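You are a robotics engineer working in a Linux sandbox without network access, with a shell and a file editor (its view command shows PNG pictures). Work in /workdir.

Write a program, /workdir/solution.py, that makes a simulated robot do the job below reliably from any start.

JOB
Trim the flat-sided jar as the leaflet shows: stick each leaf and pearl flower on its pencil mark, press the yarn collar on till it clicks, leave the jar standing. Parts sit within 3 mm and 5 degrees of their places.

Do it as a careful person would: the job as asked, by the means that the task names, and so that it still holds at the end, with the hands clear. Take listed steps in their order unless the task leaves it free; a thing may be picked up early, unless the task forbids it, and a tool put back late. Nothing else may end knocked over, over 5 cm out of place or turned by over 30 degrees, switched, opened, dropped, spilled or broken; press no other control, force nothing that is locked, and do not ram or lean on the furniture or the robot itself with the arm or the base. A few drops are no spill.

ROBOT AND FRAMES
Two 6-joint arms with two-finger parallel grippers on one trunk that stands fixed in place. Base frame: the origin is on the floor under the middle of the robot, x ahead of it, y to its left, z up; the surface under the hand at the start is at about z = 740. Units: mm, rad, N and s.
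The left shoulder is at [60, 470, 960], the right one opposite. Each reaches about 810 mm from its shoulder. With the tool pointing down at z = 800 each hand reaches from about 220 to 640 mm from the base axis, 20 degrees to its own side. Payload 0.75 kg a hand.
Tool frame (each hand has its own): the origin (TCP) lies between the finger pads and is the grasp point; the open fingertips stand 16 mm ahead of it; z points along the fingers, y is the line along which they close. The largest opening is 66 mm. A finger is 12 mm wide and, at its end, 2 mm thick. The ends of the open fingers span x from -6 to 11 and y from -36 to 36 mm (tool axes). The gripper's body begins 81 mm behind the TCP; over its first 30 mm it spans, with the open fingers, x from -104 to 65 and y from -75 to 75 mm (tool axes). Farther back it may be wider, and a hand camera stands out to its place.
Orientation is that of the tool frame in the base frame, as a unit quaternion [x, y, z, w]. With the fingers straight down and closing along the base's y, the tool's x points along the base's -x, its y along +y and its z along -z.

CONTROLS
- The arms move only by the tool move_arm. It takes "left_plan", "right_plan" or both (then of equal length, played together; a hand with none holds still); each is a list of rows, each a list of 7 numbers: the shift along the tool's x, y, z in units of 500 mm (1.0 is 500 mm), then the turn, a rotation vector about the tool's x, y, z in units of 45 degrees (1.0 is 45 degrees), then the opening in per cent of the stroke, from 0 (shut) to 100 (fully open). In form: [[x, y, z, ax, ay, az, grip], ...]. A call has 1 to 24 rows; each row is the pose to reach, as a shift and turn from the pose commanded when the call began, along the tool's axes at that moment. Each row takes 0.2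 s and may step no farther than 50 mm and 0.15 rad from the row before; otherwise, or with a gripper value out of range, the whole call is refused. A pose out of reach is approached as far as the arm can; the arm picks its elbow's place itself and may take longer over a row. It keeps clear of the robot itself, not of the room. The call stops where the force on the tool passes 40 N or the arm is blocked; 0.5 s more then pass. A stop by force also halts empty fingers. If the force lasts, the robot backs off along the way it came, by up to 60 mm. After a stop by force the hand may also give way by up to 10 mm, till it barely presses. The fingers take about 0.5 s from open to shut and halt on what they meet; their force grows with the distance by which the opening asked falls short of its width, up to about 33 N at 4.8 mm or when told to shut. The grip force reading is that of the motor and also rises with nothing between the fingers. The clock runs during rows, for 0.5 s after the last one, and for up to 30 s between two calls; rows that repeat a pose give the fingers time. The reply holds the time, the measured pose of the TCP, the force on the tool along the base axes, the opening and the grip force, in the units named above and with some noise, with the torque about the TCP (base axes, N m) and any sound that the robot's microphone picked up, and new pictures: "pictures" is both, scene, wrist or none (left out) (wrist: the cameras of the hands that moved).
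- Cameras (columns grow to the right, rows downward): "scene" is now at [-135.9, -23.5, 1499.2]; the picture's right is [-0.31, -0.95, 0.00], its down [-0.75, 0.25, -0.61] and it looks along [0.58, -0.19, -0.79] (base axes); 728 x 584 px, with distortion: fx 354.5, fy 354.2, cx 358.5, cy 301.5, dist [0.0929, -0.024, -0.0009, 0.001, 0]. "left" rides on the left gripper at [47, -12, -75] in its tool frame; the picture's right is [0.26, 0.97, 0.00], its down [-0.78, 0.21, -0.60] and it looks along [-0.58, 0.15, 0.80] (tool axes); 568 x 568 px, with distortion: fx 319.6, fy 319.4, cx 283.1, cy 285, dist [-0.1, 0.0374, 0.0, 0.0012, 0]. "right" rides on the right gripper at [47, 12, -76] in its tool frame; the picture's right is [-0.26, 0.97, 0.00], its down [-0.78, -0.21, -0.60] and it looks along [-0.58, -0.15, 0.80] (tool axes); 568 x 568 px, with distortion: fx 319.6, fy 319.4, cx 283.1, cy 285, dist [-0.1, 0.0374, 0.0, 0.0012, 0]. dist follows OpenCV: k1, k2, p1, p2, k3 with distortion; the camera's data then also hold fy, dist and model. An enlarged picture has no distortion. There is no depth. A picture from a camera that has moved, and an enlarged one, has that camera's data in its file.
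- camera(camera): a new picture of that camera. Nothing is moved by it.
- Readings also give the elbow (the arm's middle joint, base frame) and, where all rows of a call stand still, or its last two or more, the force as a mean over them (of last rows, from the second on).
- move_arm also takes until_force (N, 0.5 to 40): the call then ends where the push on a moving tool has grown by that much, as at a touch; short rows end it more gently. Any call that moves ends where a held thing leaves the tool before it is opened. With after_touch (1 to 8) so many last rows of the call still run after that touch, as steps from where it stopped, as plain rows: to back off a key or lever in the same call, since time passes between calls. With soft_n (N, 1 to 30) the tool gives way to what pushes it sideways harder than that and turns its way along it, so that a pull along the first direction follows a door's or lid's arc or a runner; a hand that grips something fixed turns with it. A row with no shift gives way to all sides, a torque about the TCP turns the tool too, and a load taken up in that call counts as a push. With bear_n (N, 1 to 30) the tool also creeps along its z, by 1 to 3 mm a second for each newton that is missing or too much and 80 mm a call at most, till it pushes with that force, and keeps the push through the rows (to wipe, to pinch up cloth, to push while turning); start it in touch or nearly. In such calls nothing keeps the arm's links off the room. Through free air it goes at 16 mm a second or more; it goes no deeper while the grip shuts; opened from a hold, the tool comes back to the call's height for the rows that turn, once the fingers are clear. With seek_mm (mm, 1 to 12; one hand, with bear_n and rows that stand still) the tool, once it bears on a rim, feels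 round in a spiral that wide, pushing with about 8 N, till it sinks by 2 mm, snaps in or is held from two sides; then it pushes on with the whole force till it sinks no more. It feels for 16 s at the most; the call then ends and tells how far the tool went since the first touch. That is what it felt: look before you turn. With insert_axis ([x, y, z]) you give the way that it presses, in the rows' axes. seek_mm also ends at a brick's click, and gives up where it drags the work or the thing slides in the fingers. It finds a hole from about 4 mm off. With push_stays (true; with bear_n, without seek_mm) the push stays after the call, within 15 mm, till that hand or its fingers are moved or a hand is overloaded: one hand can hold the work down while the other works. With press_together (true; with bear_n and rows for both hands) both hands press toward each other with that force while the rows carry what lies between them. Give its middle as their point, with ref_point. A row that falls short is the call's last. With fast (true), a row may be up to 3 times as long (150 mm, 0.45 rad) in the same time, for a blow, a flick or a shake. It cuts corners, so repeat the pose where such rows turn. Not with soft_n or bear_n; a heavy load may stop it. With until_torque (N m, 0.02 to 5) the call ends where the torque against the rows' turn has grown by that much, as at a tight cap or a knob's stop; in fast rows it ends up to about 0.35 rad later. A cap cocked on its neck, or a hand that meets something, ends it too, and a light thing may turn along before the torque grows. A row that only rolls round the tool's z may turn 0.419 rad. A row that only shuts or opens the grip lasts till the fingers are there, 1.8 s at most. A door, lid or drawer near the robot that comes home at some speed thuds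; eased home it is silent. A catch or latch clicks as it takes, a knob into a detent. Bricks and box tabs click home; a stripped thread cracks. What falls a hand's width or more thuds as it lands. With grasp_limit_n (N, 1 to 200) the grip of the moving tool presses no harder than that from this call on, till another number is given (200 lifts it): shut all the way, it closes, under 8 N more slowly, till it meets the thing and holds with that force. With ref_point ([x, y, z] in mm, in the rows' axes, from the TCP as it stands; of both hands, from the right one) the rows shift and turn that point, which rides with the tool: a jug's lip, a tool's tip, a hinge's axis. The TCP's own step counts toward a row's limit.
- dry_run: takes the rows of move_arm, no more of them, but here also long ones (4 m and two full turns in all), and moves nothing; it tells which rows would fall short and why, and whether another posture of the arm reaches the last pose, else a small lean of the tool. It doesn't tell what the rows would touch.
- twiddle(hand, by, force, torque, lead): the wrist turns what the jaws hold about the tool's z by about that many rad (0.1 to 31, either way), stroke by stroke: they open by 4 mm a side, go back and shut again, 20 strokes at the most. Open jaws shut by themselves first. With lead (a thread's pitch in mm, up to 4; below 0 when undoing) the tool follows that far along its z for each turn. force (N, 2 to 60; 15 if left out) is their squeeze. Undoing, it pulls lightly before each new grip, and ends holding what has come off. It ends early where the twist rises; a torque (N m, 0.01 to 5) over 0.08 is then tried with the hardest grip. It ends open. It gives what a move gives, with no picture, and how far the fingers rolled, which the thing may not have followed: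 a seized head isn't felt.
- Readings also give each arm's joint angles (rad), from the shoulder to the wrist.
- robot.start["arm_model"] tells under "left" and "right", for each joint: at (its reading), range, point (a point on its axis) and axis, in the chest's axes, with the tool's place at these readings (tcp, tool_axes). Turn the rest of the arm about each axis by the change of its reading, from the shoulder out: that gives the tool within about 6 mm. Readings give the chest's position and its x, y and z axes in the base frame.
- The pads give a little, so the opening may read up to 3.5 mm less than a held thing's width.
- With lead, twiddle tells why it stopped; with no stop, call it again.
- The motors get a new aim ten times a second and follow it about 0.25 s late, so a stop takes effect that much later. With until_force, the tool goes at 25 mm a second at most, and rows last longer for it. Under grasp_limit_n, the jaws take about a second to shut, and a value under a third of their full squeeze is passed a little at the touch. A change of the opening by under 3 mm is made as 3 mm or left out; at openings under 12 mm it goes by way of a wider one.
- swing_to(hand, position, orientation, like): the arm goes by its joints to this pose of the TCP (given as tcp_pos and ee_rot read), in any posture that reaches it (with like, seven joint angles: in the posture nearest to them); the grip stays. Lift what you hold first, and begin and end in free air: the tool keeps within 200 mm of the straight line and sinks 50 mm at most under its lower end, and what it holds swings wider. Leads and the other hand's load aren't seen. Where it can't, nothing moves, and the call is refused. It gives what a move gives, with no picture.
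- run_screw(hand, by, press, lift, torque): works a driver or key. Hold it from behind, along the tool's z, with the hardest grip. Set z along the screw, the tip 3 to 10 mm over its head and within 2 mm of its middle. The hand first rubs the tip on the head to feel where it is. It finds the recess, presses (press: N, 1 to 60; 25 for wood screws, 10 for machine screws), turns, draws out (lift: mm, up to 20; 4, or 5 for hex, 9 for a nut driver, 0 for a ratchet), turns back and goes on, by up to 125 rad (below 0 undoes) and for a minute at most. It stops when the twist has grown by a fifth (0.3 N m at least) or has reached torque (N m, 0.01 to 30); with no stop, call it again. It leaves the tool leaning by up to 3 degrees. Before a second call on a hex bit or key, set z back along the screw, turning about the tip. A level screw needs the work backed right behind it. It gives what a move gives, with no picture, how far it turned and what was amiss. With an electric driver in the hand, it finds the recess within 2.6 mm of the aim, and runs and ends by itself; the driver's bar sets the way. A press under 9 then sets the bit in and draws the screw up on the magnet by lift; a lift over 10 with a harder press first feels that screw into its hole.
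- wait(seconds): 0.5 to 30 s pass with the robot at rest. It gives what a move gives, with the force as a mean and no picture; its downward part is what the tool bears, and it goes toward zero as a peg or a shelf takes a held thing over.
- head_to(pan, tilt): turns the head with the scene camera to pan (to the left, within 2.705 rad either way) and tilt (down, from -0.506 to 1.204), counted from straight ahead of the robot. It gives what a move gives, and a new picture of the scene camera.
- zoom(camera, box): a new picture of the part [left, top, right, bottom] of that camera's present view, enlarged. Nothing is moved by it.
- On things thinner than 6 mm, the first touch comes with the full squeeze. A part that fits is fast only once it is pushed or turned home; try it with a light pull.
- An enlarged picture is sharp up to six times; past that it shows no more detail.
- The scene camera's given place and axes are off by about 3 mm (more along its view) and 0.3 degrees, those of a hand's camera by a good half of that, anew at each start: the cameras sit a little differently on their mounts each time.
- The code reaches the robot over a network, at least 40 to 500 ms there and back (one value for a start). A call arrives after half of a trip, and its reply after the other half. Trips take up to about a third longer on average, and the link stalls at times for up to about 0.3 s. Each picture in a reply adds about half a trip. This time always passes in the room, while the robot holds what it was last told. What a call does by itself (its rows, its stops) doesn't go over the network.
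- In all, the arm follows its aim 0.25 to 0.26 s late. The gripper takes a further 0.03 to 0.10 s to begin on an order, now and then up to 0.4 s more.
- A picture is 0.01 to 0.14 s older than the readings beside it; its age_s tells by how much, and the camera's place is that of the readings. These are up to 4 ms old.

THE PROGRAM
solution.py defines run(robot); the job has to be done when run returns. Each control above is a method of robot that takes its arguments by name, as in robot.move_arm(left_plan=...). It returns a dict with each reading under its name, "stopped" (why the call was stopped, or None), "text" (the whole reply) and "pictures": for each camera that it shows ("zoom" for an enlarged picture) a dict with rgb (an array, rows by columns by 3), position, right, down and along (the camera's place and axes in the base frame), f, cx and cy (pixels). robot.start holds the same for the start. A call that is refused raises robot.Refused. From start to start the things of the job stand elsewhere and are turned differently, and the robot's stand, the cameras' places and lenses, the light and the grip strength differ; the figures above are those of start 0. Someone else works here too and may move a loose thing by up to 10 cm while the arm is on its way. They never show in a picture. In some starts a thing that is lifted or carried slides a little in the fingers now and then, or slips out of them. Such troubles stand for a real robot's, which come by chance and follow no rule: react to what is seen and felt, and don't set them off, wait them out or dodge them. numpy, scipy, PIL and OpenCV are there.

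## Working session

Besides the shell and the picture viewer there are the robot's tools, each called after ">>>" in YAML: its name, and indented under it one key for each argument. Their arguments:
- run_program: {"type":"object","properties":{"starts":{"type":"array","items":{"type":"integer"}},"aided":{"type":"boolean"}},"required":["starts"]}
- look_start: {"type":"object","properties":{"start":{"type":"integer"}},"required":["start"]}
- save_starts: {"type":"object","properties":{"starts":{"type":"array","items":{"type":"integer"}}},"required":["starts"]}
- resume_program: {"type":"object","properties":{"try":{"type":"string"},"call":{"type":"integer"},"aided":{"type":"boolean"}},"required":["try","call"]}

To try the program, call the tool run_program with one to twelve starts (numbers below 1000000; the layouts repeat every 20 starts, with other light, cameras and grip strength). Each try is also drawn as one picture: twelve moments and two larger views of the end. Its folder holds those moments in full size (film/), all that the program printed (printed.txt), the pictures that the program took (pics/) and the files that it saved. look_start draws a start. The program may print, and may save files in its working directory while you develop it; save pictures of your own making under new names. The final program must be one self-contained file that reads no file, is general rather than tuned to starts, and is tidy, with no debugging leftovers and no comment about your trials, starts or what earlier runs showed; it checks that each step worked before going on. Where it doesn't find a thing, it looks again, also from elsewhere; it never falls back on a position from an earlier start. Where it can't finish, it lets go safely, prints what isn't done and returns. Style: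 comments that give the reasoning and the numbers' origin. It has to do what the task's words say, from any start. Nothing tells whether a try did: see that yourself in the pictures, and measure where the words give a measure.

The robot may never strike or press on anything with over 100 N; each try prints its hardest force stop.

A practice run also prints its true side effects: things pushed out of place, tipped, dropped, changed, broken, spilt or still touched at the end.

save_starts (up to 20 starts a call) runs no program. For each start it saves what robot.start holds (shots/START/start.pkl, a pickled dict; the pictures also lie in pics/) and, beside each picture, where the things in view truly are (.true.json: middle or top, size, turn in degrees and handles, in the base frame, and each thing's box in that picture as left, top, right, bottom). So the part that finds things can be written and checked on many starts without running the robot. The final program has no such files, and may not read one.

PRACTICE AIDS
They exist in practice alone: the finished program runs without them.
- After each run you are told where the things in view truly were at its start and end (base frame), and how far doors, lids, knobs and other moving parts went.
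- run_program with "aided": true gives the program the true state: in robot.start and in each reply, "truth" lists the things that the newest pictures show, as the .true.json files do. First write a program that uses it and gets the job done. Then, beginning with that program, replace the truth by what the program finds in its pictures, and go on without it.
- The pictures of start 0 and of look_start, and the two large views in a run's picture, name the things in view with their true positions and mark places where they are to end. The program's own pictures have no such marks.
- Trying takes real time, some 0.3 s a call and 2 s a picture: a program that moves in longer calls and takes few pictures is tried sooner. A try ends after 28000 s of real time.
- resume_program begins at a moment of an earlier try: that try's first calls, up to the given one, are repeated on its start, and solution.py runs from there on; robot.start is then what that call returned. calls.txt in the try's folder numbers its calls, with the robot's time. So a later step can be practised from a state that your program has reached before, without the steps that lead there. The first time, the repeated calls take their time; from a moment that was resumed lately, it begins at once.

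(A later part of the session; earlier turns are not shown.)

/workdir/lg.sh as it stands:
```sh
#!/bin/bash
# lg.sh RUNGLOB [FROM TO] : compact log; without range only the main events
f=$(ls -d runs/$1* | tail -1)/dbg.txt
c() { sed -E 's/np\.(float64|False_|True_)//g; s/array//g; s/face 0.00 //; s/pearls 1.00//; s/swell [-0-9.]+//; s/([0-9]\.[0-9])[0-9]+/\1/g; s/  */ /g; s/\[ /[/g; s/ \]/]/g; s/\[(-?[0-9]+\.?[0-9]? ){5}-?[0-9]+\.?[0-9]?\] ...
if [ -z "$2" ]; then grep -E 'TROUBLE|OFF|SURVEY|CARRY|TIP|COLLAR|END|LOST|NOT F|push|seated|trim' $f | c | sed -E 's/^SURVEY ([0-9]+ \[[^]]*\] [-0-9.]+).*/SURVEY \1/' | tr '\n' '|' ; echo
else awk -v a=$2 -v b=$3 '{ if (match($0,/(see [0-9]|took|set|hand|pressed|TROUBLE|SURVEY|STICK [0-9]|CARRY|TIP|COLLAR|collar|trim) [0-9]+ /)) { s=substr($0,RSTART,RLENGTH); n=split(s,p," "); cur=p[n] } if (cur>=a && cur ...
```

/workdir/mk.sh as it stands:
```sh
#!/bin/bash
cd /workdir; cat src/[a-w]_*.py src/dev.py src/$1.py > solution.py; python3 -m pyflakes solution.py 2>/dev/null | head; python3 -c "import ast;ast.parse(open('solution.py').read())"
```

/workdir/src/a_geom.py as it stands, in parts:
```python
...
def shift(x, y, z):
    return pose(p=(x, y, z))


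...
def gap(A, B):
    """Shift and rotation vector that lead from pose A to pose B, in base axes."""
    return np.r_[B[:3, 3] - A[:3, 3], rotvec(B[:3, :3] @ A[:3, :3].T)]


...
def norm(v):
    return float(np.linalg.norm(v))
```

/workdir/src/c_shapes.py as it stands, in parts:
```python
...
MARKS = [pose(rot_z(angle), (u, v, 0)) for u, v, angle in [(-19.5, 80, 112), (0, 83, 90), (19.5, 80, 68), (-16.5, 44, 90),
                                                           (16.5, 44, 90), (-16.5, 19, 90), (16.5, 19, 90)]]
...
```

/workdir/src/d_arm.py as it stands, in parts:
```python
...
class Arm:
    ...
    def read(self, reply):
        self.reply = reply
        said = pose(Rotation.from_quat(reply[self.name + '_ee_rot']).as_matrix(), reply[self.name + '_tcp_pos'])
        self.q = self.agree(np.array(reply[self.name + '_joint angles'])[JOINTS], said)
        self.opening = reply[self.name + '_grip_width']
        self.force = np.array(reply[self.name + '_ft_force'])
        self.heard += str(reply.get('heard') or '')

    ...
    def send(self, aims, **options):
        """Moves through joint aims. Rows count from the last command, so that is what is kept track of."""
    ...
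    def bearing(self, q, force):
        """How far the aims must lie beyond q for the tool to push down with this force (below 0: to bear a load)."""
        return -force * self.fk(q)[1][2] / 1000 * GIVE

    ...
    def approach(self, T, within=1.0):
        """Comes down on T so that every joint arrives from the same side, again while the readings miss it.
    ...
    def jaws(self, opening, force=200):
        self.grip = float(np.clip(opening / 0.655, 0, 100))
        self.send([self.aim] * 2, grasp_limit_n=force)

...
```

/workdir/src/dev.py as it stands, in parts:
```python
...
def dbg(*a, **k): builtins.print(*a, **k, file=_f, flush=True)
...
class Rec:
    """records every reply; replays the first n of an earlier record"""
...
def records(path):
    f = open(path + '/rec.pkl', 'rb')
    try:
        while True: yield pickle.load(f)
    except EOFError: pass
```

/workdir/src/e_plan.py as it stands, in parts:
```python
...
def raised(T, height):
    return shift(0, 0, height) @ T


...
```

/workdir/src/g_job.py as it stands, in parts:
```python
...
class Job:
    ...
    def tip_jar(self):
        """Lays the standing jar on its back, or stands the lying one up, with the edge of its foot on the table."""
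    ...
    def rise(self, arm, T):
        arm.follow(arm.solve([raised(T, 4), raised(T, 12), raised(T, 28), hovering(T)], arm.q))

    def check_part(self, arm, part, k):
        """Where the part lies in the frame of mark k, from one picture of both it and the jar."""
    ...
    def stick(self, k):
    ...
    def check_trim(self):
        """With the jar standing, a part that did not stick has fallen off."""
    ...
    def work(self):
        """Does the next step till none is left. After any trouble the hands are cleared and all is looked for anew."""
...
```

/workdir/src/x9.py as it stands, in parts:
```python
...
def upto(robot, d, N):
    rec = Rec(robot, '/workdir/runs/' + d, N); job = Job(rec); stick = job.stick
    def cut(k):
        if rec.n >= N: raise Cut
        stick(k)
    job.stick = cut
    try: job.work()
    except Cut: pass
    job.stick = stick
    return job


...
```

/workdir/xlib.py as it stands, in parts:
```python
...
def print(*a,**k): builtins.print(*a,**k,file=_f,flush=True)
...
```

```bash
cd /workdir; for s in 102 104 106 108; do echo "== $s"; W=110 ./lg.sh 032_start$s | sed 's/fell short: stopped in row/row/g; s/; the commanded[^|]*//g' | cut -c1-2200; done
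```

```text
== 102
SURVEY 16 [478.2 -52.3 740.] -90.2|CARRY 22 right [432.0 -81.1 862.] 130.3|TIP 36 True right| OFF 0 [0.8 0.8 0.4] -0.3| OFF 0 [0.9 1.2 0.3] -0.2| OFF 1 [0.1 0.4 0.1] -0.0| OFF 1 [0.0 0.4 0.2] 0.0| OFF 2 [-0.3 -1.0 -0.4] 1.0| OFF 2 [-0.2 -1.0 -0.0] 0.9| OFF 3 [-0.4 0.6 0.1] 0.3| OFF 3 [-0.4 0.6 -0.0] 0.3| OFF 4 [-1.0 1.7 0.1] -0.3| OFF 4 [-1.1 -0.5 -0.1] -0.6| OFF 4 [-1.1 -0.5 -0.4] -0.4| OFF 5 [0.4 -0.3 0.2] -0.4| OFF 5 [0.4 -0.3 0.3] -0.3| OFF 6 [0.4 1.1 -0.2] -0.4| OFF 6 [0.5 1.1 -0.2] -0.5|TIP 226 False right| trim 238 [(0, (0.0), 1.0), (1, (0.9), 1.0), (2, (0.9), 1.0), (3, (0.9), (0.0)), (4, (0.9), (0.0)), (5, (0.9),| trim 240 [(0, (0.0), 1.0)]| trim 242 [(0, (0.1), 1.0)]|TROUBLE 249 a part has come off the jar|SURVEY 262 [436.1 -113.8 740.] 37.7|TIP 264 True right| see 1 NOT FOUND 287 [357.6 -7.2 790.] [6.0 6.0 2.1]| see 1 NOT FOUND 289 [357.6 -7.2 790.] [6.0 6.0 2.1]| see 1 NOT FOUND 292 [357.6 -7.2 790.] [6.1 6.0 2.1]|TROUBLE 292 a part is not where it was|SURVEY 297 [405.9 -74.6 790.] 36.8| see 1 NOT FOUND 301 [383.2 -112.1 740.] [6.1 6.0 2.1]| see 1 NOT FOUND 306 [389.9 -109.6 740.5] [2.3 1.0 2.0]|TROUBLE 306 a part is not where it was|SURVEY 314 [405.5 -74.5 790.] 36.8| see 1 NOT FOUND 318 [383.3 -112.0 740.] [6.1 6.0 2.1]| see 1 NOT FOUND 323 [389.6 -109.9 740.5] [2.3 1.0 2.0]|TROUBLE 323 a part is not where it was|SURVEY 337 [405.2 -74.5 790.] 36.9| see 1 NOT FOUND 341 [382.6 -112.9 740.] [6.1 6.0 2.1]| see 1 NOT FOUND 346 [389.3 -109.8 740.5] [2.3 1.0 2.0]|TROUBLE 346 a part is not where it was|END 350 743.6 [-0.1 -0.1 -0.0 1.1 -1.3 1.7]|
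== 104
SURVEY 16 [480.9 -51.0 740.] -90.0|CARRY 22 right [432.0 -81.1 862.] 130.5|TIP 36 True right| OFF 0 [-0.5 -0.3 0.2] 0.1| OFF 0 [-0.6 -0.4 -0.] 0.4| OFF 1 [-0.8 -1.0 0.1] -0.0| OFF 1 [-0.9 -1.1 -0.2] -0.0| OFF 2 [-1. -1.3 -0.0] 0.3| OFF 2 [-1.0 -1.4 0.0] 0.4| OFF 3 [-1.5 0.4 0.0] -0.3| OFF 3 [-1.6 0.4 -0.1] 0.0| OFF 4 [-2.2 1.0 0.0] -0.6| OFF 4 [1.5 -3.8 0.0] 0.3| OFF 4 [-0.6 -0.7 0.0] 0.2| OFF 4 [-0.7 -0.6 -0.0] 0.4| OFF 5 [-1.0 1.2 -0.0] 0.5| OFF 5 [-1.0 1.2 -0.1] 0.6| OFF 6 [-0.4 0.4 0.3] 0.0| OFF 6 [-0.4 0.4 0.2] 0.1|TIP 247 False right| trim 258 [(0, (0.9), 1.0), (1, (1.0), 1.0), (2, (0.9), 1.0), (3, (0.9), (0.0)), (4, (0.9), (0.0)), (5, (0.9),|CARRY 258 right [362. -2. 0.] 0|TROUBLE 267 the right arm row 5 (right hand): the held thing left the tool; the command|SURVEY 273 [421.3 -89.0 740.] 43.4| trim 275 [(0, (1.0), 1.0), (1, (1.0), 1.0), (2, (0.9), 1.0), (3, (0.9), (0.0)), (4, (0.9), (0.0)), (5, (0.9),|CARRY 275 right [368. -2. 0.] 0|TROUBLE 282 the right arm row 6 (right hand): the held thing left the tool; the command|TROUBLE 286 the jar is not to be seen|TROUBLE 287 the jar is not to be seen|TROUBLE 288 the jar is not to be seen|END 288 222.3 [-0.6 -0.0 0.0 2.2 -0.6 -1.9]|
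== 106
SURVEY 16 [429.7 51.0 740.] -90.1|CARRY 20 right [406.3 -70.4 862.] 126.0|TIP 36 True right| OFF 0 [-0.4 -1.9 0.3] -0.3| OFF 0 [-0.5 -0.5 -0.1] 0.1| OFF 0 [-0.5 -0.6 -0.1] 0.2|TROUBLE 105 the left arm row 12 (left hand): the held thing left the tool; the commande|SURVEY 113 [392.6 -48.4 790.] 34.1| OFF 1 [0.0 -0.5 0.1] -0.0| OFF 1 [-0.0 -0.6 -0.0] -0.0| OFF 2 [0.4 -0.9 0.1] 1.8| OFF 2 [0.3 -0.9 0.0] 1.6| OFF 3 [-2.0 -0.5 0.1] 0.1| OFF 3 [-0.3 1.9 -0.2] 0.4| OFF 3 [-0.4 2.1 -0.2] 0.3| OFF 4 [0.1 1.0 -0.0] 0.6| OFF 4 [0.1 0.9 -0.4] 0.8| OFF 5 [-1.8 -1.0 -0.0] 1.0| OFF 5 [0.0 -0.1 0.3] 1.0| OFF 5 [0.1 0.1 0.2] 1.2| OFF 6 [-0.7 0.5 0.2] -0.6| OFF 6 [-0.7 0.3 0.1] -0.4|TIP 288 False right|TROUBLE 293 the way leads out of the right arm's reach|SURVEY 299 [390.0 -50.3 790.] 33.4|TIP 299 False right| trim 313 [(0, (0.0), 1.0), (1, (0.8), 1.0), (2, (0.9), 1.0), (3, (0.9), (0.0)), (4, (0.9), (0.0)), (5, (0.9),| trim 315 [(0, (0.0), 1.0)]| trim 317 [(0, (0.0), 1.0)]|TROUBLE 324 a part has come off the jar|SURVEY 329 [414.9 -100.2 740.] 33.3|CARRY 331 right [433.6 -67.6 862.] 12.6|TIP 345 True right|TROUBLE 356 the left arm cannot reach a part or its place|SURVEY 371 [410.2 -51.9 790.] 45.2|TROUBLE 398 a part is not to be seen|SURVEY 411 [409.7 -51.6 790.] 45.2|TROUBLE 438 a part is not to be seen|SURVEY 451 [409.8 -51.8 790.] 45.2|TROUBLE 478 a part is not to be seen|END 479 837.5 [-1.5 0.2 -0.5 2.9 2.7 -1.1]|
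== 108
SURVEY 16 [429.2 -103.0 740.] -89.7|CARRY 22 right [382.3 -94.4 862.] 125.4|TIP 38 True right|TROUBLE 68 the left arm row 7 (left hand): the held thing left the tool|SURVEY 74 [362.4 -81.7 790.] 34.7| OFF 0 [0.1 -0.4 -0.0] -2.7| OFF 0 [0.1 -0.5 -0.0] -2.7| OFF 1 [1.1 -0.6 -0.1] -0.7| OFF 1 [1.0 -0.7 -0.5] -0.7| OFF 2 [0.3 -0.0 -0.1] 1.0| OFF 2 [0.4 -0.1 -0.0] 1.0| OFF 3 [-0.9 1.6 0.0] -0.1| OFF 3 [-0.9 1.6 0.2] -0.0| OFF 4 [0.7 0.2 0.4] 0.2| OFF 4 [0.6 0.3 0.1] 0.2|TROUBLE 208 the right arm row 21 (right hand): the held thing left the tool; the comman|SURVEY 214 [359.2 -79.8 790.] 35.0| OFF 5 [-1.0 -1.3 -0.0] 0.4| OFF 5 [-1.0 -1.3 -0.0] 0.5|TROUBLE 250 the right arm row 5 (right hand): the held thing left the tool; the command|SURVEY 260 [358.2 -80.9 790.] 34.5| see 2 NOT FOUND 264 [343.1 -75.7 790.] [6.0 6.0 2.1]| see 2 NOT FOUND 266 [343.1 -75.7 790.] [6.0 6.0 2.1]| see 2 NOT FOUND 269 [343.1 -75.7 790.] [6.0 6.0 2.1]|TROUBLE 269 a part is not where it was|SURVEY 277 [359.1 -81.3 790.] 34.5| see 2 NOT FOUND 281 [355.1 -35.9 790.] [6.0 6.0 2.1]| see 2 NOT FOUND 283 [355.1 -35.9 790.] [6.0 6.0 2.1]| see 2 NOT FOUND 286 [355.1 -35.9 790.] [6.0 6.0 2.1]|TROUBLE 286 a part is not where it was|SURVEY 294 [358.0 -80.5 790.] 34.4| see 2 NOT FOUND 298 [325.9 -55.5 790.] [6.0 6.0 2.1]| see 2 NOT FOUND 300 [325.9 -55.5 790.] [6.0 6.0 2.1]| see 2 NOT FOUND 303 [325.9 -55.5 790.] [6.0 6.0 2.1]|TROUBLE 303 a part is not where it was|SURVEY 316 [358.3 -81.0 790.] 34.5|TROUBLE 345 a part is not to be seen|END 346 633.6 [-0.1 0.5 -0.3 -0.9 0.2 -0.4]|
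```

```bash
cd /workdir && for s in 100 101 102 103 104 105 106 107 108 109 110 111; do echo -n "$s: "; grep -h pressed runs/032_start$s/dbg.txt | head -3 | sed -E 's/ +/ /g; s/([0-9]\.[0-9])[0-9]+/\1/g; s/pressed//; s/\[ /[/g' | tr '\n' '|'; echo; done; W=170 ./lg.sh 032_start102 56 125 | grep -v "^ see" | head -50
```

```text
100:   83 16.3 [0.6 0.6 -1.4] 12.3 [0.6 0.4 -1.4]|  106 17.4 [0.0 0.9 -1.3] 9.3 [-0.0 0.8 -1.3]|  131 15.1 [0.8 0.5 -1. ] 10.4 [0.5 0.4 -0.9]|
101:   74 14.5 [-0.0 0.6 -1.2] 10.7 [0.1 -0.2 -1.3]|  97 17.6 [1.7 0.6 -0.7] 10.3 [1.6 0.6 -0.7]|  119 17.0 [0.1 0.0 -0.5] 10.5 [0.1 -0.0 -0.5]|
102:   76 15.8 [1.1 -0.1 -1.3] 12.8 [1. -0.1 -1.3]|  99 15.3 [0.5 0.3 -0.6 ] 13.1 [0.3 0.2 -0.6]|  120 18.4 [-0.1 -0.3 -0.2] 13.7 [-0.2 -0.2 -0.2]|
103:   97 18.4 [-0.3 -0.5 -1.4 ] 10.0 [0.1 -0.1 -1.2 ]|  121 15.4 [-0.3 0.6 -1.1] 12.3 [-0.0 -0.2 -1.1]|  145 18.4 [-0.1 1.4 -1.6] 10.8 [0.6 0.3 -1.2]|
104:   80 17.5 [0.9 0.6 -1.2 ] 10.1 [1.6 -0.0 -0.8]|  105 18.5 [-0.4 0.2 -0.8] 8.3 [0.2 -0.7 -0.7 ]|  127 17.1 [0.8 0.1 -0.6] 11.6 [0.8 0.0 -0.4]|
105:   81 15.1 [1.4 0.5 -1.0] 12.9 [1.3 0.2 -1.1]|  103 17.0 [0.3 1.3 -1.0] 6.6 [0.8 -0.4 -1.0]|  135 17.3 [-0.2 0.1 -0.9] 13.0 [-0.1 -0.2 -0.9]|
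106:   94 17.7 [0.7 -0.2 -1.2] 7.6 [0.4 0.1 -1.1]|  136 18.7 [0.5 1.1 -1.5] 10.3 [0.1 -0.1 -1.4]|  162 16.2 [-0.0 -0.3 -1.5] 11.9 [-0.0 -0.7 -1.6]|
107:   78 18.5 [-0.3 0.2 -1.3 ] 10.6 [-0.4 0.1 -1.1]|  100 16.8 [1.1 0.6 -1.1] 8.3 [0.9 -0.5 -0.9]|  124 17.0 [1.8 0.5 -1.0] 5.9 [1.8 0.1 -0.9]|
108:   100 19.1 [0.9 0.3 -0.5] 10.4 [0.9 -0.1 -0.3]|  123 18.2 [1.1 -0.2 -0.3] 14.2 [0.5 -0.7 -0.3]|  147 16.1 [-0.3 0.8 -0.6] 13.0 [0.1 -0.2 -0.6 ]|
109:   74 16.8 [0.7 0.5 -0.3] 5.8 [1.2 -0.4 -0.3]|  97 17.5 [0.7 0.6 -0.8 ] 12.9 [1.2 -0.3 -0.7]|  118 18.8 [1.5 0.2 -0.7] 12.0 [1.7 -0.6 -0.7 ]|
110:   78 19.2 [0.1 0.9 -1.4] 10.1 [-0.3 1.0 -1.4 ]|  100 16.9 [-0.3 0.7 -2.0] 10.5 [-0.0 0.1 -1.7]|  121 16.3 [1.1 1.2 -1.2] 10.0 [0.9 0.5 -1.0]|
111:   78 15.9 [0.6 0.5 -1.1] 12.5 [0.9 -0.4 -1.1 ]|  102 16.8 [0.6 0.0 -0.9 ] 12.6 [0.4 -0.1 -0.8]|  126 17.1 [1.2 -0.0 -0.2 ] 9.1 [1.3 -0.1 -0.1]|
 level 769.8
 approach [1.0 -0.1 1.2] [-0.1 -0.0 -0.0] [0.8 -1.2 2.1]
 took 64 8.9 [3.8 0. 17.7] [0.8 0.1 1.7]
 in hand 66 (([-0.9, 0.1, 0.2, -0.0, -0.0, 1.4]), (1.0))
 approach [-0.2 -0.4 -0.8] [0.3 0.0 0.1] [0.1 -0.8 1.3]
 set 67 [0.1 -0.8 1.3]
 OFF 0 [0.8 0.8 0.4] -0.3
 approach [-0.0 -0.4 -0.8] [0.2 0.2 -0.4] [0.3 -0.1 1.8]
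 pressed 76 15.8 [1.1 -0.1 -1.3] 12.8 [1. -0.1 -1.3]
 OFF 0 [0.9 1.2 0.3] -0.2
STICK 1 78 152.1
 level 770.5
 approach [-0.3 -0.5 0.6] [-0. -0.1 0.0] [0.7 0. 1.4]
 took 86 8.9 [3.9 0. 17.1] [0.2 -0.5 2.]
 in hand 88 (([-0.7, 0.3, 0.1, -0.0, -0.0, 1.1]), (1.0))
 approach [0.0 1.1 -0.9] [0.1 0.1 0.0] [-1.1 1.2 1.2]
 approach [-0.5 0.0 -0.7] [0.2 0.2 0.0] [-0.3 1. 1.1]
 set 90 [-0.3 1. 1.1]
 OFF 1 [0.1 0.4 0.1] -0.0
 approach [-0.2 -0.4 0.9] [0.2 -0.0 -0.2] [0.1 -0.8 1.9]
 pressed 99 15.3 [0.5 0.3 -0.6] 13.1 [0.3 0.2 -0.6]
 OFF 1 [0.0 0.4 0.2] 0.0
STICK 2 101 195.7
 level 770.0
 approach [-0.1 0.7 0.1] [0.2 0.1 0.4] [0.9 0.1 1.6]
 took 108 8.9 [2.6 0. 16.6] [-1.5 0.9 1.]
 in hand 110 (([-0.1, 0.6, -0.0, -0.0, -0. , 2.9]), (1.0))
 approach [0.4 -0.2 0.5] [0.2 0.2 -0.1] [0.4 0. 2.3]
 set 111 [0.4 0. 2.3]
 OFF 2 [-0.3 -1.0 -0.4] 1.0
 approach [-1.1 -0.3 -0.7] [0.0 0.2 0.1] [-0.3 0.2 1.9]
 pressed 120 18.4 [-0.1 -0.3 -0.2] 13.7 [-0.2 -0.2 -0.2]
 OFF 2 [-0.2 -1.0 -0.0] 0.9
STICK 3 122 93.0
```

```bash
cd /workdir && cat mc.py; grep -n "see 0" runs/032_start102/dbg.txt | awk '{print $4}' | tr '\n' ' '; python3 mc.py 330 5 032_start102:70,78,88,93,101,110,122,150,226,238
```

```text
# python3 mc.py SIZE COLS dir:i,j,k[:crop]   (montage of recorded pictures, by CALL number) -> pics/m.png
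from off import *
size,cols=int(sys.argv[1]),int(sys.argv[2]); ims=[]
for a in sys.argv[3:]:
    d,w,*c=a.split(':'); w=[int(i) for i in w.split(',')]; P={i:r for i,(n,k,r) in enumerate(records(glob.glob(f'runs/{d}*')[0])) if i in w}
    for i in w:
        p=list(unpack(P[i])['pictures'].values())[0]['rgb']
        if c:
            x,y,s=[float(v) for v in c[0].split(',')]; H,W=p.shape[:2]; p=p[int(max(y-s/2,0)*H):int((y+s/2)*H),int(max(x-s/2,0)*W):int((x+s/2)*W)]
        im=cv2.resize(p,(size,size),interpolation=cv2.INTER_AREA); cv2.putText(im,str(i),(3,14),0,.5,(255,255,0),1); ims.append(im)
save(ims,cols)
18 20 22 24 27 36 39 50 52 54 56 66 70 78 88 93 101 110 114 122 125 134 140 148 158 162 167 172 180 190 194 202 212 218 226 229 238 240 242 245 247 249 264 267 285 299 316 339 Traceback (most recent call last):
  File "/workdir/mc.py", line 7, in <module>
    p=list(unpack(P[i])['pictures'].values())[0]['rgb']
      ~~~~~~~~~~~~~~~~~~~~~~~~~~~~~~~~~~~~~~~^^^
IndexError: list index out of range
```

View /workdir/pics/m.png

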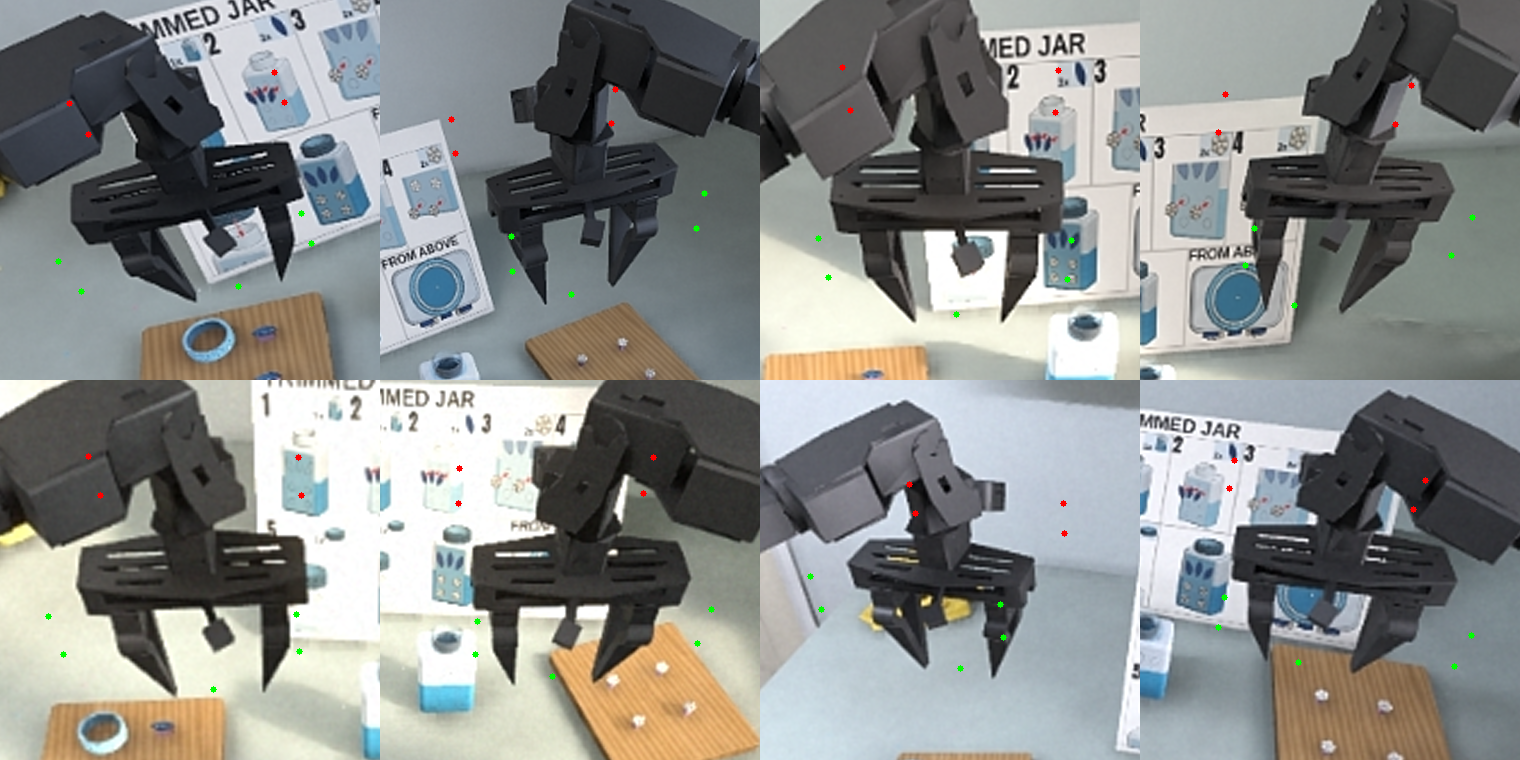

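```bash
cd /workdir && python3 mc.py 330 5 032_start102:70,78,88,93,101,110,122,148,226,238
```

```text
(no output)
```

View /workdir/pics/m.png

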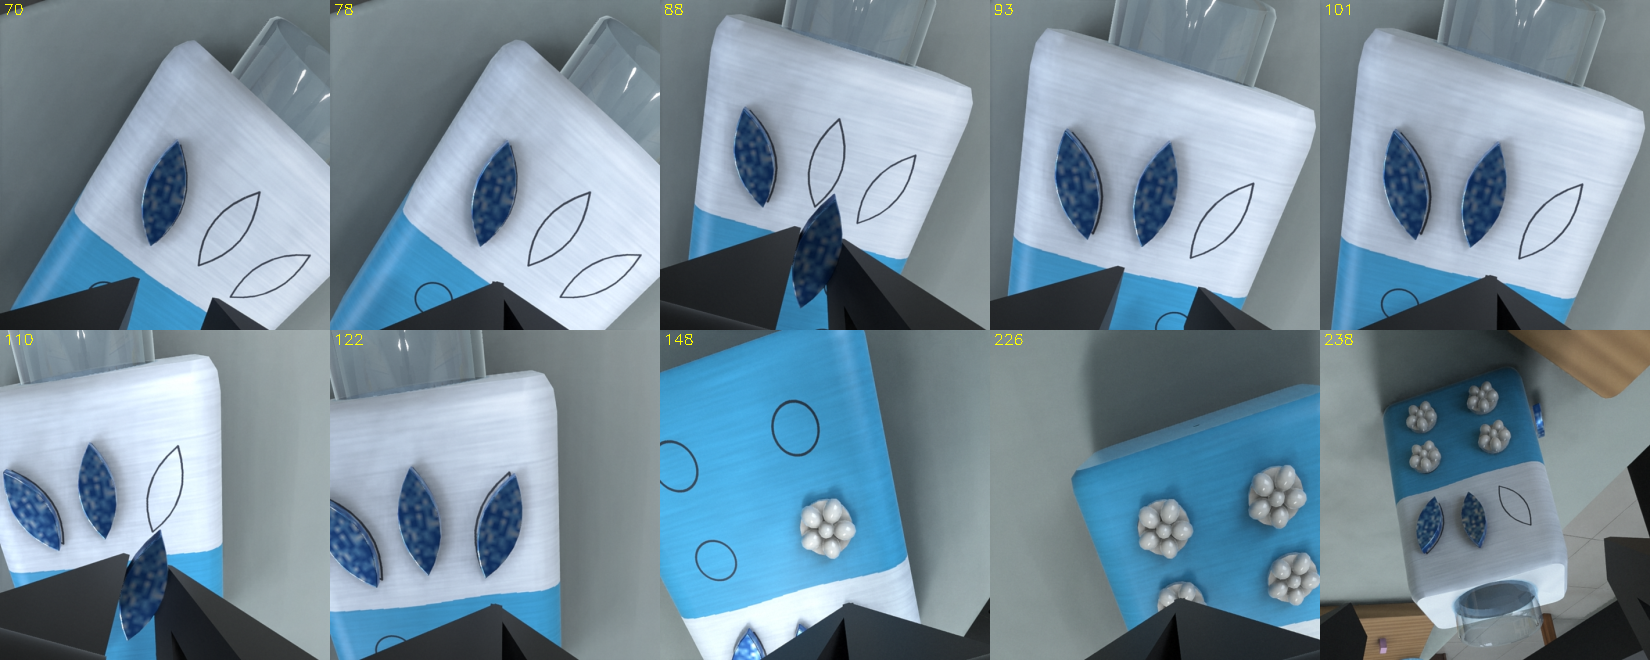

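```bash
cd /workdir && for r in 026 027 028 030 031; do echo == $r; cat runs/${r}_*/printed.txt | tail -2; grep -E "trim|TIP|pressed|STICK|harder|eased|^off" runs/${r}_*/dbg.txt | sed -E 's/np.float64//g; s/ +/ /g' | cut -c1-190 | head -12; done; python3 mc.py 400 3 030_start56:107,109 031_start56:108
```

```text
== 026
a part has come off the jar []
TIP 42 True right
STICK 0 51 9.7
 pressed 90 17.5 [ 0.74 0.49 -1.4 ] 
TIP 92 False right
 trim 106 [(0, (0.42), 1.0)]
 trim 108 [(0, (0.48), 1.0)]
 trim 110 [(0, (0.5), 1.0)]
== 027
a part has come off the jar []
TIP 42 True right
STICK 0 51 9.7
pressed 150.1 [306.87 -14.29 808.62] [ -0.07 0.02 -36.94] F [ 3.1 -3.8 17.5] M [0.08, 0.0, -0.03] g 0.0 18.5 c-q [ 1.5 17. 10. 1.8 3. 2.3] []
 pressed 90 17.5 [ 0.74 0.49 -1.4 ] 
TIP 92 False right
 trim 106 [(0, (0.42), 1.0)]
 trim 108 [(0, (0.46), 1.0)]
 trim 110 [(0, (0.5), 1.0)]
== 028
a part has come off the jar []
TIP 42 True right
STICK 0 51 9.7
pressed 150.1 [306.87 -14.29 808.62] [ -0.07 0.02 -36.94] F [ 3.1 -3.8 17.5] M [0.08, 0.0, -0.03] g 0.0 18.5 c-q [ 1.5 17. 10. 1.8 3. 2.3] []
eased 172.9 [306.26 -13.29 808.8 ] [ 0.08 0.35 -36.9 ] F [-1.1 4.5 1.3] M [-0.04, -0.08, -0.05] g 0.0 19.0 c-q [ 2.1 -7.2 -4.8 -0.5 -3.1 3.2] []
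 pressed 91 17.5 [ 0.74 0.49 -1.4 ] 
TIP 93 False right
 trim 107 [(0, (0.42), 1.0)]
 trim 109 [(0, (0.48), 1.0)]
 trim 111 [(0, (0.48), 1.0)]
== 030
a part has come off the jar []
TIP 42 True right
STICK 0 51 9.7
pressed 150.1 [306.87 -14.29 808.62] [ -0.07 0.02 -36.94] F [ 3.1 -3.8 17.5] M [0.08, 0.0, -0.03] g 0.0 18.5 c-q [ 1.5 17. 10. 1.8 3. 2.3] []
harder 165.4 [306.92 -13.99 808.41] [ -0.14 0.12 -36.9 ] F [-0.1 0.8 25.6] M [-0.03, -0.09, -0.03] g 0.0 19.3 c-q [ 2.6 39.5 22. -0.4 3.7 3.6] []
eased 166.4 [306.78 -13.75 808.72] [ -0.03 0.17 -36.91] F [-2. 3.4 2.9] M [-0.06, -0.11, -0.02] g 0.0 19.3 c-q [ 2.2 -7.2 -5.2 0.5 0.6 3.1] []
 pressed 91 17.5 [ 0.74 0.49 -1.4 ] 
TIP 93 False right
 trim 107 [(0, (0.44), 1.0)]
 trim 109 [(0, (0.48), 1.0)]
 trim 111 [(0, (0.5), 1.0)]
== 031
all there
TIP 42 True right
STICK 0 51 9.7
pressed 150.1 [306.87 -14.29 808.62] [ -0.07 0.02 -36.94] F [ 3.1 -3.8 17.5] M [0.08, 0.0, -0.03] g 0.0 18.5 c-q [ 1.5 17. 10. 1.8 3. 2.3] []
off 171.5 [306.64 -13.96 809.5 ] [ -0.07 0.25 -36.9 ] F [-1.6 3.3 -0.2] M [0.06, -0.05, -0.04] g 0.0 18.7 c-q [ 2.3 -19.2 -10.3 -1.1 -2.5 3.5] []
harder 173.3 [306.18 -13.85 808.41] [ -0.04 0.16 -36.9 ] F [-0.3 2.4 16.5] M [-0.05, 0.06, 0.01] g 0.0 18.5 c-q [ 1.2 17.8 7.8 0.5 2.3 1.8] []
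eased 174.3 [305.93 -13.28 808.79] [ 0.14 0.42 -36.8 ] F [-3.4 4.8 2.1] M [-0.12, -0.1, -0.02] g 0.0 18.7 c-q [ 1.6 -7.9 -3.6 -0.6 -5.3 0.9] []
 pressed 92 17.5 [ 0.74 0.49 -1.4 ] 
TIP 94 False right
 trim 108 [(0, (0.98), 1.0)]
```

View /workdir/pics/m.png

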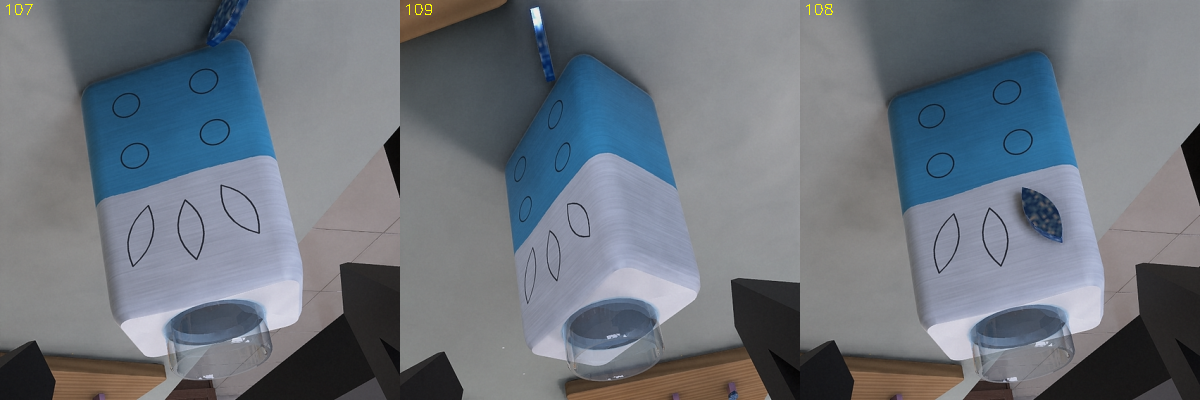

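```bash
cd /workdir && cat > src/x11.py <<'E'
class Cut(Exception): pass
def upto(robot, d, N):
    rec = Rec(robot, '/workdir/runs/' + d, N); job = Job(rec); stick = job.stick
    def cut(k):
        if rec.n >= N: raise Cut
        stick(k)
    job.stick = cut
    try: job.work()
    except Cut: pass
    job.stick = stick
    return job
def run(robot):
    job = upto(robot, '032_start102', 78)
    job.tip_jar()
    try: job.check_trim(); print('all there')
    except Trouble as t: print(t, list(job.jar.shape.stuck))
E
./mk.sh x11; sed -n 70,80p runs/032_start102/calls.txt | cut -c1-150
```

```text
70 138.6 s zoom
71 140.4 s move_arm
72 142.9 s move_arm
73 144.9 s move_arm
74 146.9 s move_arm
75 148.9 s move_arm
76 150.3 s move_arm
77 152.1 s move_arm
78 152.3 s zoom
79 156.2 s move_arm
80 156.5 s zoom
```

>>> resume_program:
  try: "032_start102"
  call: 78

```text
start 102: the program ran to its end; ended at 222 s after 25 calls; force stops 0; side effects: none; picture: runs/033_start102/film.png
truly, at the start (base frame, mm): flat-sided jar middle [505.0, -50.0, 804.0], turned -90.0 degrees; glitter leaf middle [401.0, 195.0, 772.0], turned -79.0 degrees; glitter leaf middle [465.0, 208.0, 772.0], turned -79.0 degrees; glitter leaf middle [529.0, 220.0, 772.0], turned -79.0 degrees; large pearl flower middle [426.0, -208.0, 773.0], turned -101.0 degrees; large pearl flower middle [413.0, -282.0, 773.0], turned -84.0 degrees; large pearl flower middle [500.0, -222.0, 773.0], turned -67.0 degrees; large pearl flower middle [486.0, -296.0, 773.0], turned -50.0 degrees; yarn collar middle [343.0, 281.0, 766.0], turned -163.0 degrees; leaf board middle [458.0, 242.0, 755.0], turned -79.0 degrees; flower board middle [462.0, -261.0, 755.0], turned -101.0 degrees
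truly, at the end (base frame, mm): flat-sided jar middle [429.0, -90.0, 807.0], turned 38.0 degrees; glitter leaf middle [412.0, -125.0, 742.0], turned -2.0 degrees; glitter leaf middle [464.0, 208.0, 772.0], turned -79.0 degrees; glitter leaf middle [528.0, 220.0, 772.0], turned -79.0 degrees; large pearl flower middle [426.0, -208.0, 773.0], turned -101.0 degrees; large pearl flower middle [500.0, -222.0, 773.0], turned -67.0 degrees; yarn collar middle [342.0, 281.0, 766.0], turned -163.0 degrees; flower board middle [462.0, -261.0, 755.0], turned -101.0 degrees; leaf board middle [458.0, 242.0, 755.0], turned -79.0 degrees
a part has come off the jar []
```

```bash
cd /workdir && cat > t.py <<'E'
from off import *
import re
rows=[]
for d in sorted(glob.glob('runs/025_*')+glob.glob('runs/032_*')):
    txt=open(d+'/dbg.txt').read(); R=None
    ev=[];k=None
    for l in txt.split('\n'):
        m=re.match(r'STICK (\d)',l)
        if m:k=int(m[1])
        m=re.match(r'\s+pressed (\d+)',l)
        if m and k<3: ev.append((k,int(m[1])))
    want={n+j for k,n in ev for j in range(-4,2)}
    R={i:r for i,(n,kk,r) in enumerate(records(d)) if i in want}
    two='032' in d
    for k,n in ev:
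        a=n-3 if two else n-1
        F=lambda i:np.array(R[i]['left_ft_force']); P=lambda i:np.array(R[i]['left_tcp_pos'])
        bad=k==0 and d.split('start')[1] in('56','102','106')
        rows.append((norm(F(a)[:2]-F(a-1)[:2]),d[5:],k,bad,F(a).round(1),(P(a)-P(a-1)).round(1),F(a+1).round(1),(P(a+1)-P(a)).round(1),*((F(a+2).round(1),(P(a+2)-P(a+1)).round(1),F(a+3).round(1),(P(a+3)-P(a+2)).round(1)) if two else ())))
for r in sorted(rows,key=lambda r:-r[0]):
    if r[3] or (r[2]==0 and '032' in r[1]): print('%.1f'%r[0],r[1][9:],r[2],'BAD' if r[3] else '   ',*[str(x).replace('  ',' ').replace('[ ','[') for x in r[4:]])
print(np.percentile([r[0] for r in rows],[10,50,90]))
E
python3 t.py
```

```text
4.3 100 0     [-0.7 3.3 16.3] [0.  0.8 -2. ] [1.9 -4.2 6.8] [0. -0.2 0. ] [0.5 -1.6 12.3] [0. 0. 0.] [-2.5 6.1 1.3] [-0.2 0.4 0.1]
4.1 104 0     [2.3 -2.6 17.5] [-0.2 0.3 -2.3] [1.6 -0.8 1.1] [0.7 -0.7 0.6] [1.7 -3.9 10.1] [0.  0. -0.3] [3.8 -4.6 8. ] [0. 0. 0.]
4.0 105 0     [-1.6 3.6 15.1] [0.1 0. -1.9] [-1.  2.3 5.2] [-0.1 -0.2 0. ] [2.1 -4.2 12.9] [0.  0. -0.1] [-1.4 3.2 2.5] [-0.1 0.  0.2]
3.8 109 0     [-1.6 3.2 16.8] [-0.1 -0.1 -0.6] [0. 0.2 3.2] [0.6 -1.  0. ] [-1.  0.9 5.8] [-0.1 0.1 0. ] [-0.8 1.7 4.6] [0. 0. 0.]
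3.8 56 0 BAD [3.1 -3.8 17.5] [-0.3 0.5 -2. ] [-1.4 4.3 2.7] [-0.1 0.1 0.2]
3.5 110 0     [2.6 -2.8 19.2] [0.  0.9 -1.1] [-0.4 -0.1 3.2] [-0.1 -0.2 0. ] [-2.4 3.7 10.1] [-0.4 0.4 0. ] [-1.2 3.5 3.4] [-0.2 -0.4 -0.1]
3.5 106 0 BAD [1.9 -3.7 17.7] [-0.4 0.9 -2.1] [2.3 -4.3 6.9] [0.1 0. 0.1] [-0.9 1.1 7.6] [-0.3 0.3 0. ] [-0.9 1.8 4.1] [0. 0. 0.1]
3.4 111 0     [-1.7 3. 15.9] [-0.2 0.1 -1.1] [0. -0.2 1. ] [0.3 -1.2 0.5] [2.2 -4.8 12.5] [0.  0.2 -0.5] [-0.7 2.6 7.6] [0. 0. 0.1]
2.9 102 0 BAD [-1.5 2.2 15.8] [0.3 0.3 -1.2] [-0.3 0.5 5.3] [-0.1 -0.1 0. ] [3.3 -3.5 12.8] [0. 0. 0.] [-3.6 6.7 1.5] [-0.7 0.7 0.2]
2.5 101 0     [-0.4 1. 14.5] [-0.4 1. -2.3] [0.5 -0.3 1.2] [0.6 -1.6 1.1] [1.7 -4. 10.7] [-0.4 0.7 -1.1] [1. -0.6 2.5] [-0.1 0.  0.1]
2.1 107 0     [1.6 -2.9 18.5] [-0.2 0.8 -3.3] [1.3 -1.5 4.9] [-0.1 -0.1 0.3] [1.6 -1.6 10.6] [0.  0. -0.1] [-1.6 3.6 2.8] [0. 0. 0.1]
1.3 108 0     [1.4 -2.8 19.1] [-0.1 0. -0.9] [1.6 -2.7 6.1] [0.1 -0.5 0.2] [-0.2 -0.2 10.4] [-0.1 0.  0. ] [0.5 0.4 3.4] [0. 0.1 0. ]
0.7 103 0     [1. -1.5 18.4] [-0.5 0.7 -2.2] [2.7 -4.6 9.3] [0.5 0.3 0.2] [0.1 -0.4 10. ] [0. 0. 0.] [-3.2 6.2 4.2] [0. 0. 0.1]
[1.31 2.91 5.49]
```

```bash
cd /workdir && cat > src/x12.py <<'E'
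exec(open('/workdir/src/x11.py').read().split('def run')[0])
RUN, N, PLAN = open('/workdir/exp.txt').read().split('\n')[:3]
def run(robot):
    def press_part(self, arm, part, k, grip):
        top = part.T @ shift(0, 0, part.shape.cloud[:, 2].max()) @ grip
        arm.jaws(0)
        arm.approach(raised(top, 0.7), within=1.3)
        def P(f, rows=5):
            aim, more = arm.aim.copy(), arm.bearing(arm.q, f)
            arm.send([aim + more / 2] + [aim + more] * rows); log('P%g' % f); return aim, more
        def log(t): print(t, arm.force, gap(top, arm.tool)[:3].round(1))
        def off(aim, more, lift=0):
            arm.send([aim + more / 2, aim] + [aim - arm.bearing(arm.q, lift)] * 3 * (lift > 0)); log('off')
        log('at')
        exec(PLAN, dict(globals(), **locals()))
        self.rise(arm, top)
        o = self.check_part(arm, part, k); print(o[:3, 3])
        self.jar.shape.stuck[k] = MARKS[k] @ o
        self.table.things.remove(part)
    Job.press_part = press_part
    job = upto(robot, RUN, int(N))
    job.tip_jar()
    job.jar_views = (lambda f: lambda arm: f(arm)[:1] if arm is job.right else [])(job.jar_views)
    try: job.check_trim(); print('STUCK')
    except Trouble as t: print('FELL')
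E
printf '032_start102\n73\noff(*P(3))\n' > exp.txt; ./mk.sh x12
```

```text
(no output)
```

>>> resume_program:
  try: "032_start102"
  call: 72

```text
start 102: the program ran to its end; ended at 191 s after 17 calls; force stops 0; side effects: none; picture: runs/034_start102/film.png
truly, at the start (base frame, mm): flat-sided jar middle [505.0, -50.0, 804.0], turned -90.0 degrees; glitter leaf middle [401.0, 195.0, 772.0], turned -79.0 degrees; glitter leaf middle [465.0, 208.0, 772.0], turned -79.0 degrees; glitter leaf middle [529.0, 220.0, 772.0], turned -79.0 degrees; large pearl flower middle [426.0, -208.0, 773.0], turned -101.0 degrees; large pearl flower middle [413.0, -282.0, 773.0], turned -84.0 degrees; large pearl flower middle [500.0, -222.0, 773.0], turned -67.0 degrees; large pearl flower middle [486.0, -296.0, 773.0], turned -50.0 degrees; yarn collar middle [343.0, 281.0, 766.0], turned -163.0 degrees; leaf board middle [458.0, 242.0, 755.0], turned -79.0 degrees; flower board middle [462.0, -261.0, 755.0], turned -101.0 degrees
truly, at the end (base frame, mm): flat-sided jar middle [425.0, -91.0, 804.0], turned 39.0 degrees; glitter leaf middle [426.0, -125.0, 820.0], turned 39.0 degrees; glitter leaf middle [464.0, 208.0, 772.0], turned -79.0 degrees; glitter leaf middle [528.0, 220.0, 772.0], turned -79.0 degrees; yarn collar middle [342.0, 281.0, 766.0], turned -163.0 degrees; flower board middle [462.0, -261.0, 755.0], turned -101.0 degrees; jar leaflet middle [788.0, 46.0, 873.0], turned -104.0 degrees; leaf board middle [458.0, 242.0, 755.0], turned -79.0 degrees
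at [ 0.3 -0.1  1.8] [ 0.8 -0.4 -0.2]
P3 [-1.5  2.2 15.8] [ 1.1 -0.1 -1.4]
off [ 2.4 -3.6  7.4] [ 0.8 -0.5 -1.3]
[0.98 1.28 0.66]
STUCK
```

```bash
cd /workdir && head -3 runs/032_start102/calls.txt; head -8 runs/034_start102/calls.txt; ls runs/034_start102; python3 - <<'E'
from off import *
for i,(n,k,r) in enumerate(records('runs/034_start102')):
    if 69<=i<=78: print(i,n,r['clock'],r['left_tcp_pos'],r['left_ft_force'],np.array(k.get('left_plan',[[0]*7]))[:,2]*500)
E
```

```text
1 2.8 s move_arm
2 3.9 s swing_to
3 6.5 s move_arm
1 2.8 s move_arm
2 3.9 s swing_to
3 6.5 s move_arm
4 7.6 s swing_to
5 9.2 s move_arm
6 9.5 s zoom
7 11.3 s move_arm
8 11.6 s zoom
calls.txt
dbg.txt
film
film.png
pics
printed.txt
rec.pkl
solution.py
69 move_arm 138.3 [358.5, -23.4, 847.2] [-4.7, 8.2, -0.4] [-14.82 -27.53 -43.52 -44.57]Traceback (most recent call last):
  File "<stdin>", line 3, in <module>
KeyError: 'clock'
```

```bash
cd /workdir && sed -n 69,78p runs/034_start102/calls.txt; python3 - <<'E'
from off import *
for i,(n,k,r) in enumerate(records('runs/034_start102')):
    if 71<=i<=76 and 'clock' in r: print(i,n,r['clock'],r['left_tcp_pos'],r['left_ft_force'],np.array(k.get('left_plan',[[0]*7]))[:,2]*500)
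for i,(n,k,r) in enumerate(records('runs/032_start102')):
    if 71<=i<=77 and 'clock' in r: print(i,n,r['clock'],r['left_tcp_pos'],r['left_ft_force'],np.array(k.get('left_plan',[[0]*7]))[:,2]*500)
E
```

```text
69 138.3 s move_arm
70 138.6 s zoom
71 140.4 s move_arm
72 142.9 s move_arm
73 158.5 s move_arm
74 160.2 s move_arm
75 160.5 s zoom
76 165.4 s move_arm
77 168.9 s move_arm
78 169.2 s zoom
71 move_arm 140.4 [359.1, -23.1, 847.1] [-3.1, 5.7, -0.1] [0. 0.]
72 move_arm 142.9 [346.1, -21.6, 809.3] [0.3, -0.1, 1.8] [ 2.6   5.15  5.15 22.04 26.89 33.88 38.54 40.87]
73 move_arm 144.9 [346.4, -21.3, 808.1] [-1.5, 2.2, 15.8] [ 9.47 18.85 18.85 18.85 18.85 18.85]
74 move_arm 158.5 [346.1, -21.7, 808.2] [2.4, -3.6, 7.4] [-2.38 -4.77]
75 move_arm 160.2 [356.4, -25.1, 853.7] [-5.1, 8.2, -1.3] [-13.88 -26.59 -42.58 -43.54]
71 move_arm 140.4 [359.1, -23.1, 847.1] [-3.1, 5.7, -0.1] [0. 0.]
72 move_arm 142.9 [346.1, -21.6, 809.3] [0.3, -0.1, 1.8] [ 2.6   5.15  5.15 22.04 26.89 33.88 38.54 40.87]
73 move_arm 144.9 [346.4, -21.3, 808.1] [-1.5, 2.2, 15.8] [ 9.47 18.85 18.85 18.85 18.85 18.85]
74 move_arm 146.9 [346.3, -21.4, 808.1] [-0.3, 0.5, 5.3] [ -9.55 -19.18 -28.91 -28.91 -28.91 -19.18]
75 move_arm 148.9 [346.3, -21.4, 808.1] [3.3, -3.5, 12.8] [3.96 7.9  7.9  7.9  7.9  7.9 ]
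76 move_arm 150.3 [345.6, -20.7, 808.3] [-3.6, 6.7, 1.5] [-3.97 -7.96 -7.96]
77 move_arm 152.1 [355.4, -24.9, 849.2] [-3.1, 5.9, -0.5] [-13.88 -26.59 -42.58 -43.54]
```

```bash
cd /workdir && python3 - <<'E'
from off import *
for d in ('033_start102','032_start102'):
  for i,(n,k,r) in enumerate(records('runs/'+d)):
    if 77<=i<=81 and 'clock' in r: print(d,i,n,r['clock'],r['left_tcp_pos'],r['right_tcp_pos'],list(k))
E
sed -n 77,81p runs/033_start102/calls.txt; wc -l runs/034_start102/calls.txt; python3 -c "
from off import *
print(len(list(records('runs/034_start102'))))"; ls runs/034_start102/film | head -20
```

```text
033_start102 77 move_arm 152.1 [355.4, -24.9, 849.2] [293.2, -474.9, 1004.1] ['left_plan']
033_start102 79 move_arm 171.3 [296.7, 473.8, 998.7] [293.2, -475.0, 1004.1] ['left_plan']
033_start102 80 move_arm 174.6 [295.9, 474.1, 999.4] [332.2, -91.6, 919.0] ['right_plan']
032_start102 77 move_arm 152.1 [355.4, -24.9, 849.2] [293.2, -474.9, 1004.1] ['left_plan']
032_start102 79 move_arm 156.2 [415.9, 190.2, 853.8] [293.2, -474.9, 1004.1] ['left_plan']
032_start102 81 move_arm 162.5 [468.1, 194.9, 829.3] [293.2, -474.9, 1004.0] ['left_plan']
77 152.1 s move_arm
78 152.3 s zoom
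79 171.3 s move_arm
80 174.6 s move_arm
81 174.9 s zoom
89 runs/034_start102/calls.txt
91
00_0s.png
01_12s.png
02_32s.png
03_45s.png
04_60s.png
05_73s.png
06_97s.png
07_114s.png
08_128s.png
09_143s.png
10_178s.png
11_191s.png
```

```bash
cd /workdir && printf '032_start102\n72\narm.read(robot.wait(seconds=0.5)); log("wait"); off(*P(3))\n' > exp.txt; sed -i 's/exec(PLAN, dict(globals(), \*\*locals()))/exec(PLAN, dict(globals(), robot=self.robot, **{k: v for k, v in locals().items() if k != "robot"}))/' src/x12.py; ./mk.sh x12
```

```text
(no output)
```

>>> resume_program:
  try: "032_start102"
  call: 72

```text
start 102: the program ran to its end; ended at 196 s after 22 calls; force stops 0; side effects: none; picture: runs/035_start102/film.png
truly, at the start (base frame, mm): flat-sided jar middle [505.0, -50.0, 804.0], turned -90.0 degrees; glitter leaf middle [401.0, 195.0, 772.0], turned -79.0 degrees; glitter leaf middle [465.0, 208.0, 772.0], turned -79.0 degrees; glitter leaf middle [529.0, 220.0, 772.0], turned -79.0 degrees; large pearl flower middle [426.0, -208.0, 773.0], turned -101.0 degrees; large pearl flower middle [413.0, -282.0, 773.0], turned -84.0 degrees; large pearl flower middle [500.0, -222.0, 773.0], turned -67.0 degrees; large pearl flower middle [486.0, -296.0, 773.0], turned -50.0 degrees; yarn collar middle [343.0, 281.0, 766.0], turned -163.0 degrees; leaf board middle [458.0, 242.0, 755.0], turned -79.0 degrees; flower board middle [462.0, -261.0, 755.0], turned -101.0 degrees
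truly, at the end (base frame, mm): flat-sided jar middle [425.0, -92.0, 804.0], turned 39.0 degrees; glitter leaf middle [426.0, -126.0, 820.0], turned 39.0 degrees; glitter leaf middle [464.0, 208.0, 772.0], turned -79.0 degrees; large pearl flower middle [426.0, -208.0, 773.0], turned -101.0 degrees; large pearl flower middle [486.0, -296.0, 773.0], turned -50.0 degrees; yarn collar middle [342.0, 281.0, 766.0], turned -163.0 degrees; flower board middle [462.0, -261.0, 755.0], turned -101.0 degrees; jar leaflet middle [788.0, 46.0, 873.0], turned -104.0 degrees; leaf board middle [458.0, 242.0, 755.0], turned -79.0 degrees
at [ 0.3 -0.1  1.8] [ 0.8 -0.4 -0.2]
wait [-0.6  1.6  5.5] [ 0.8 -0.4 -1.2]
P3 [-1.4  3.5  5.5] [ 0.7 -0.4 -1.2]
off [-0.6  0.3  3.8] [ 0.7 -0.4 -1.1]
[1.01 1.26 0.51]
STUCK
```

```bash
cd /workdir && printf '032_start102\n72\narm.read(robot.wait(seconds=0.5)); log("wait"); off(*P(12))\n' > exp.txt; ./mk.sh x12
```

```text
(no output)
```

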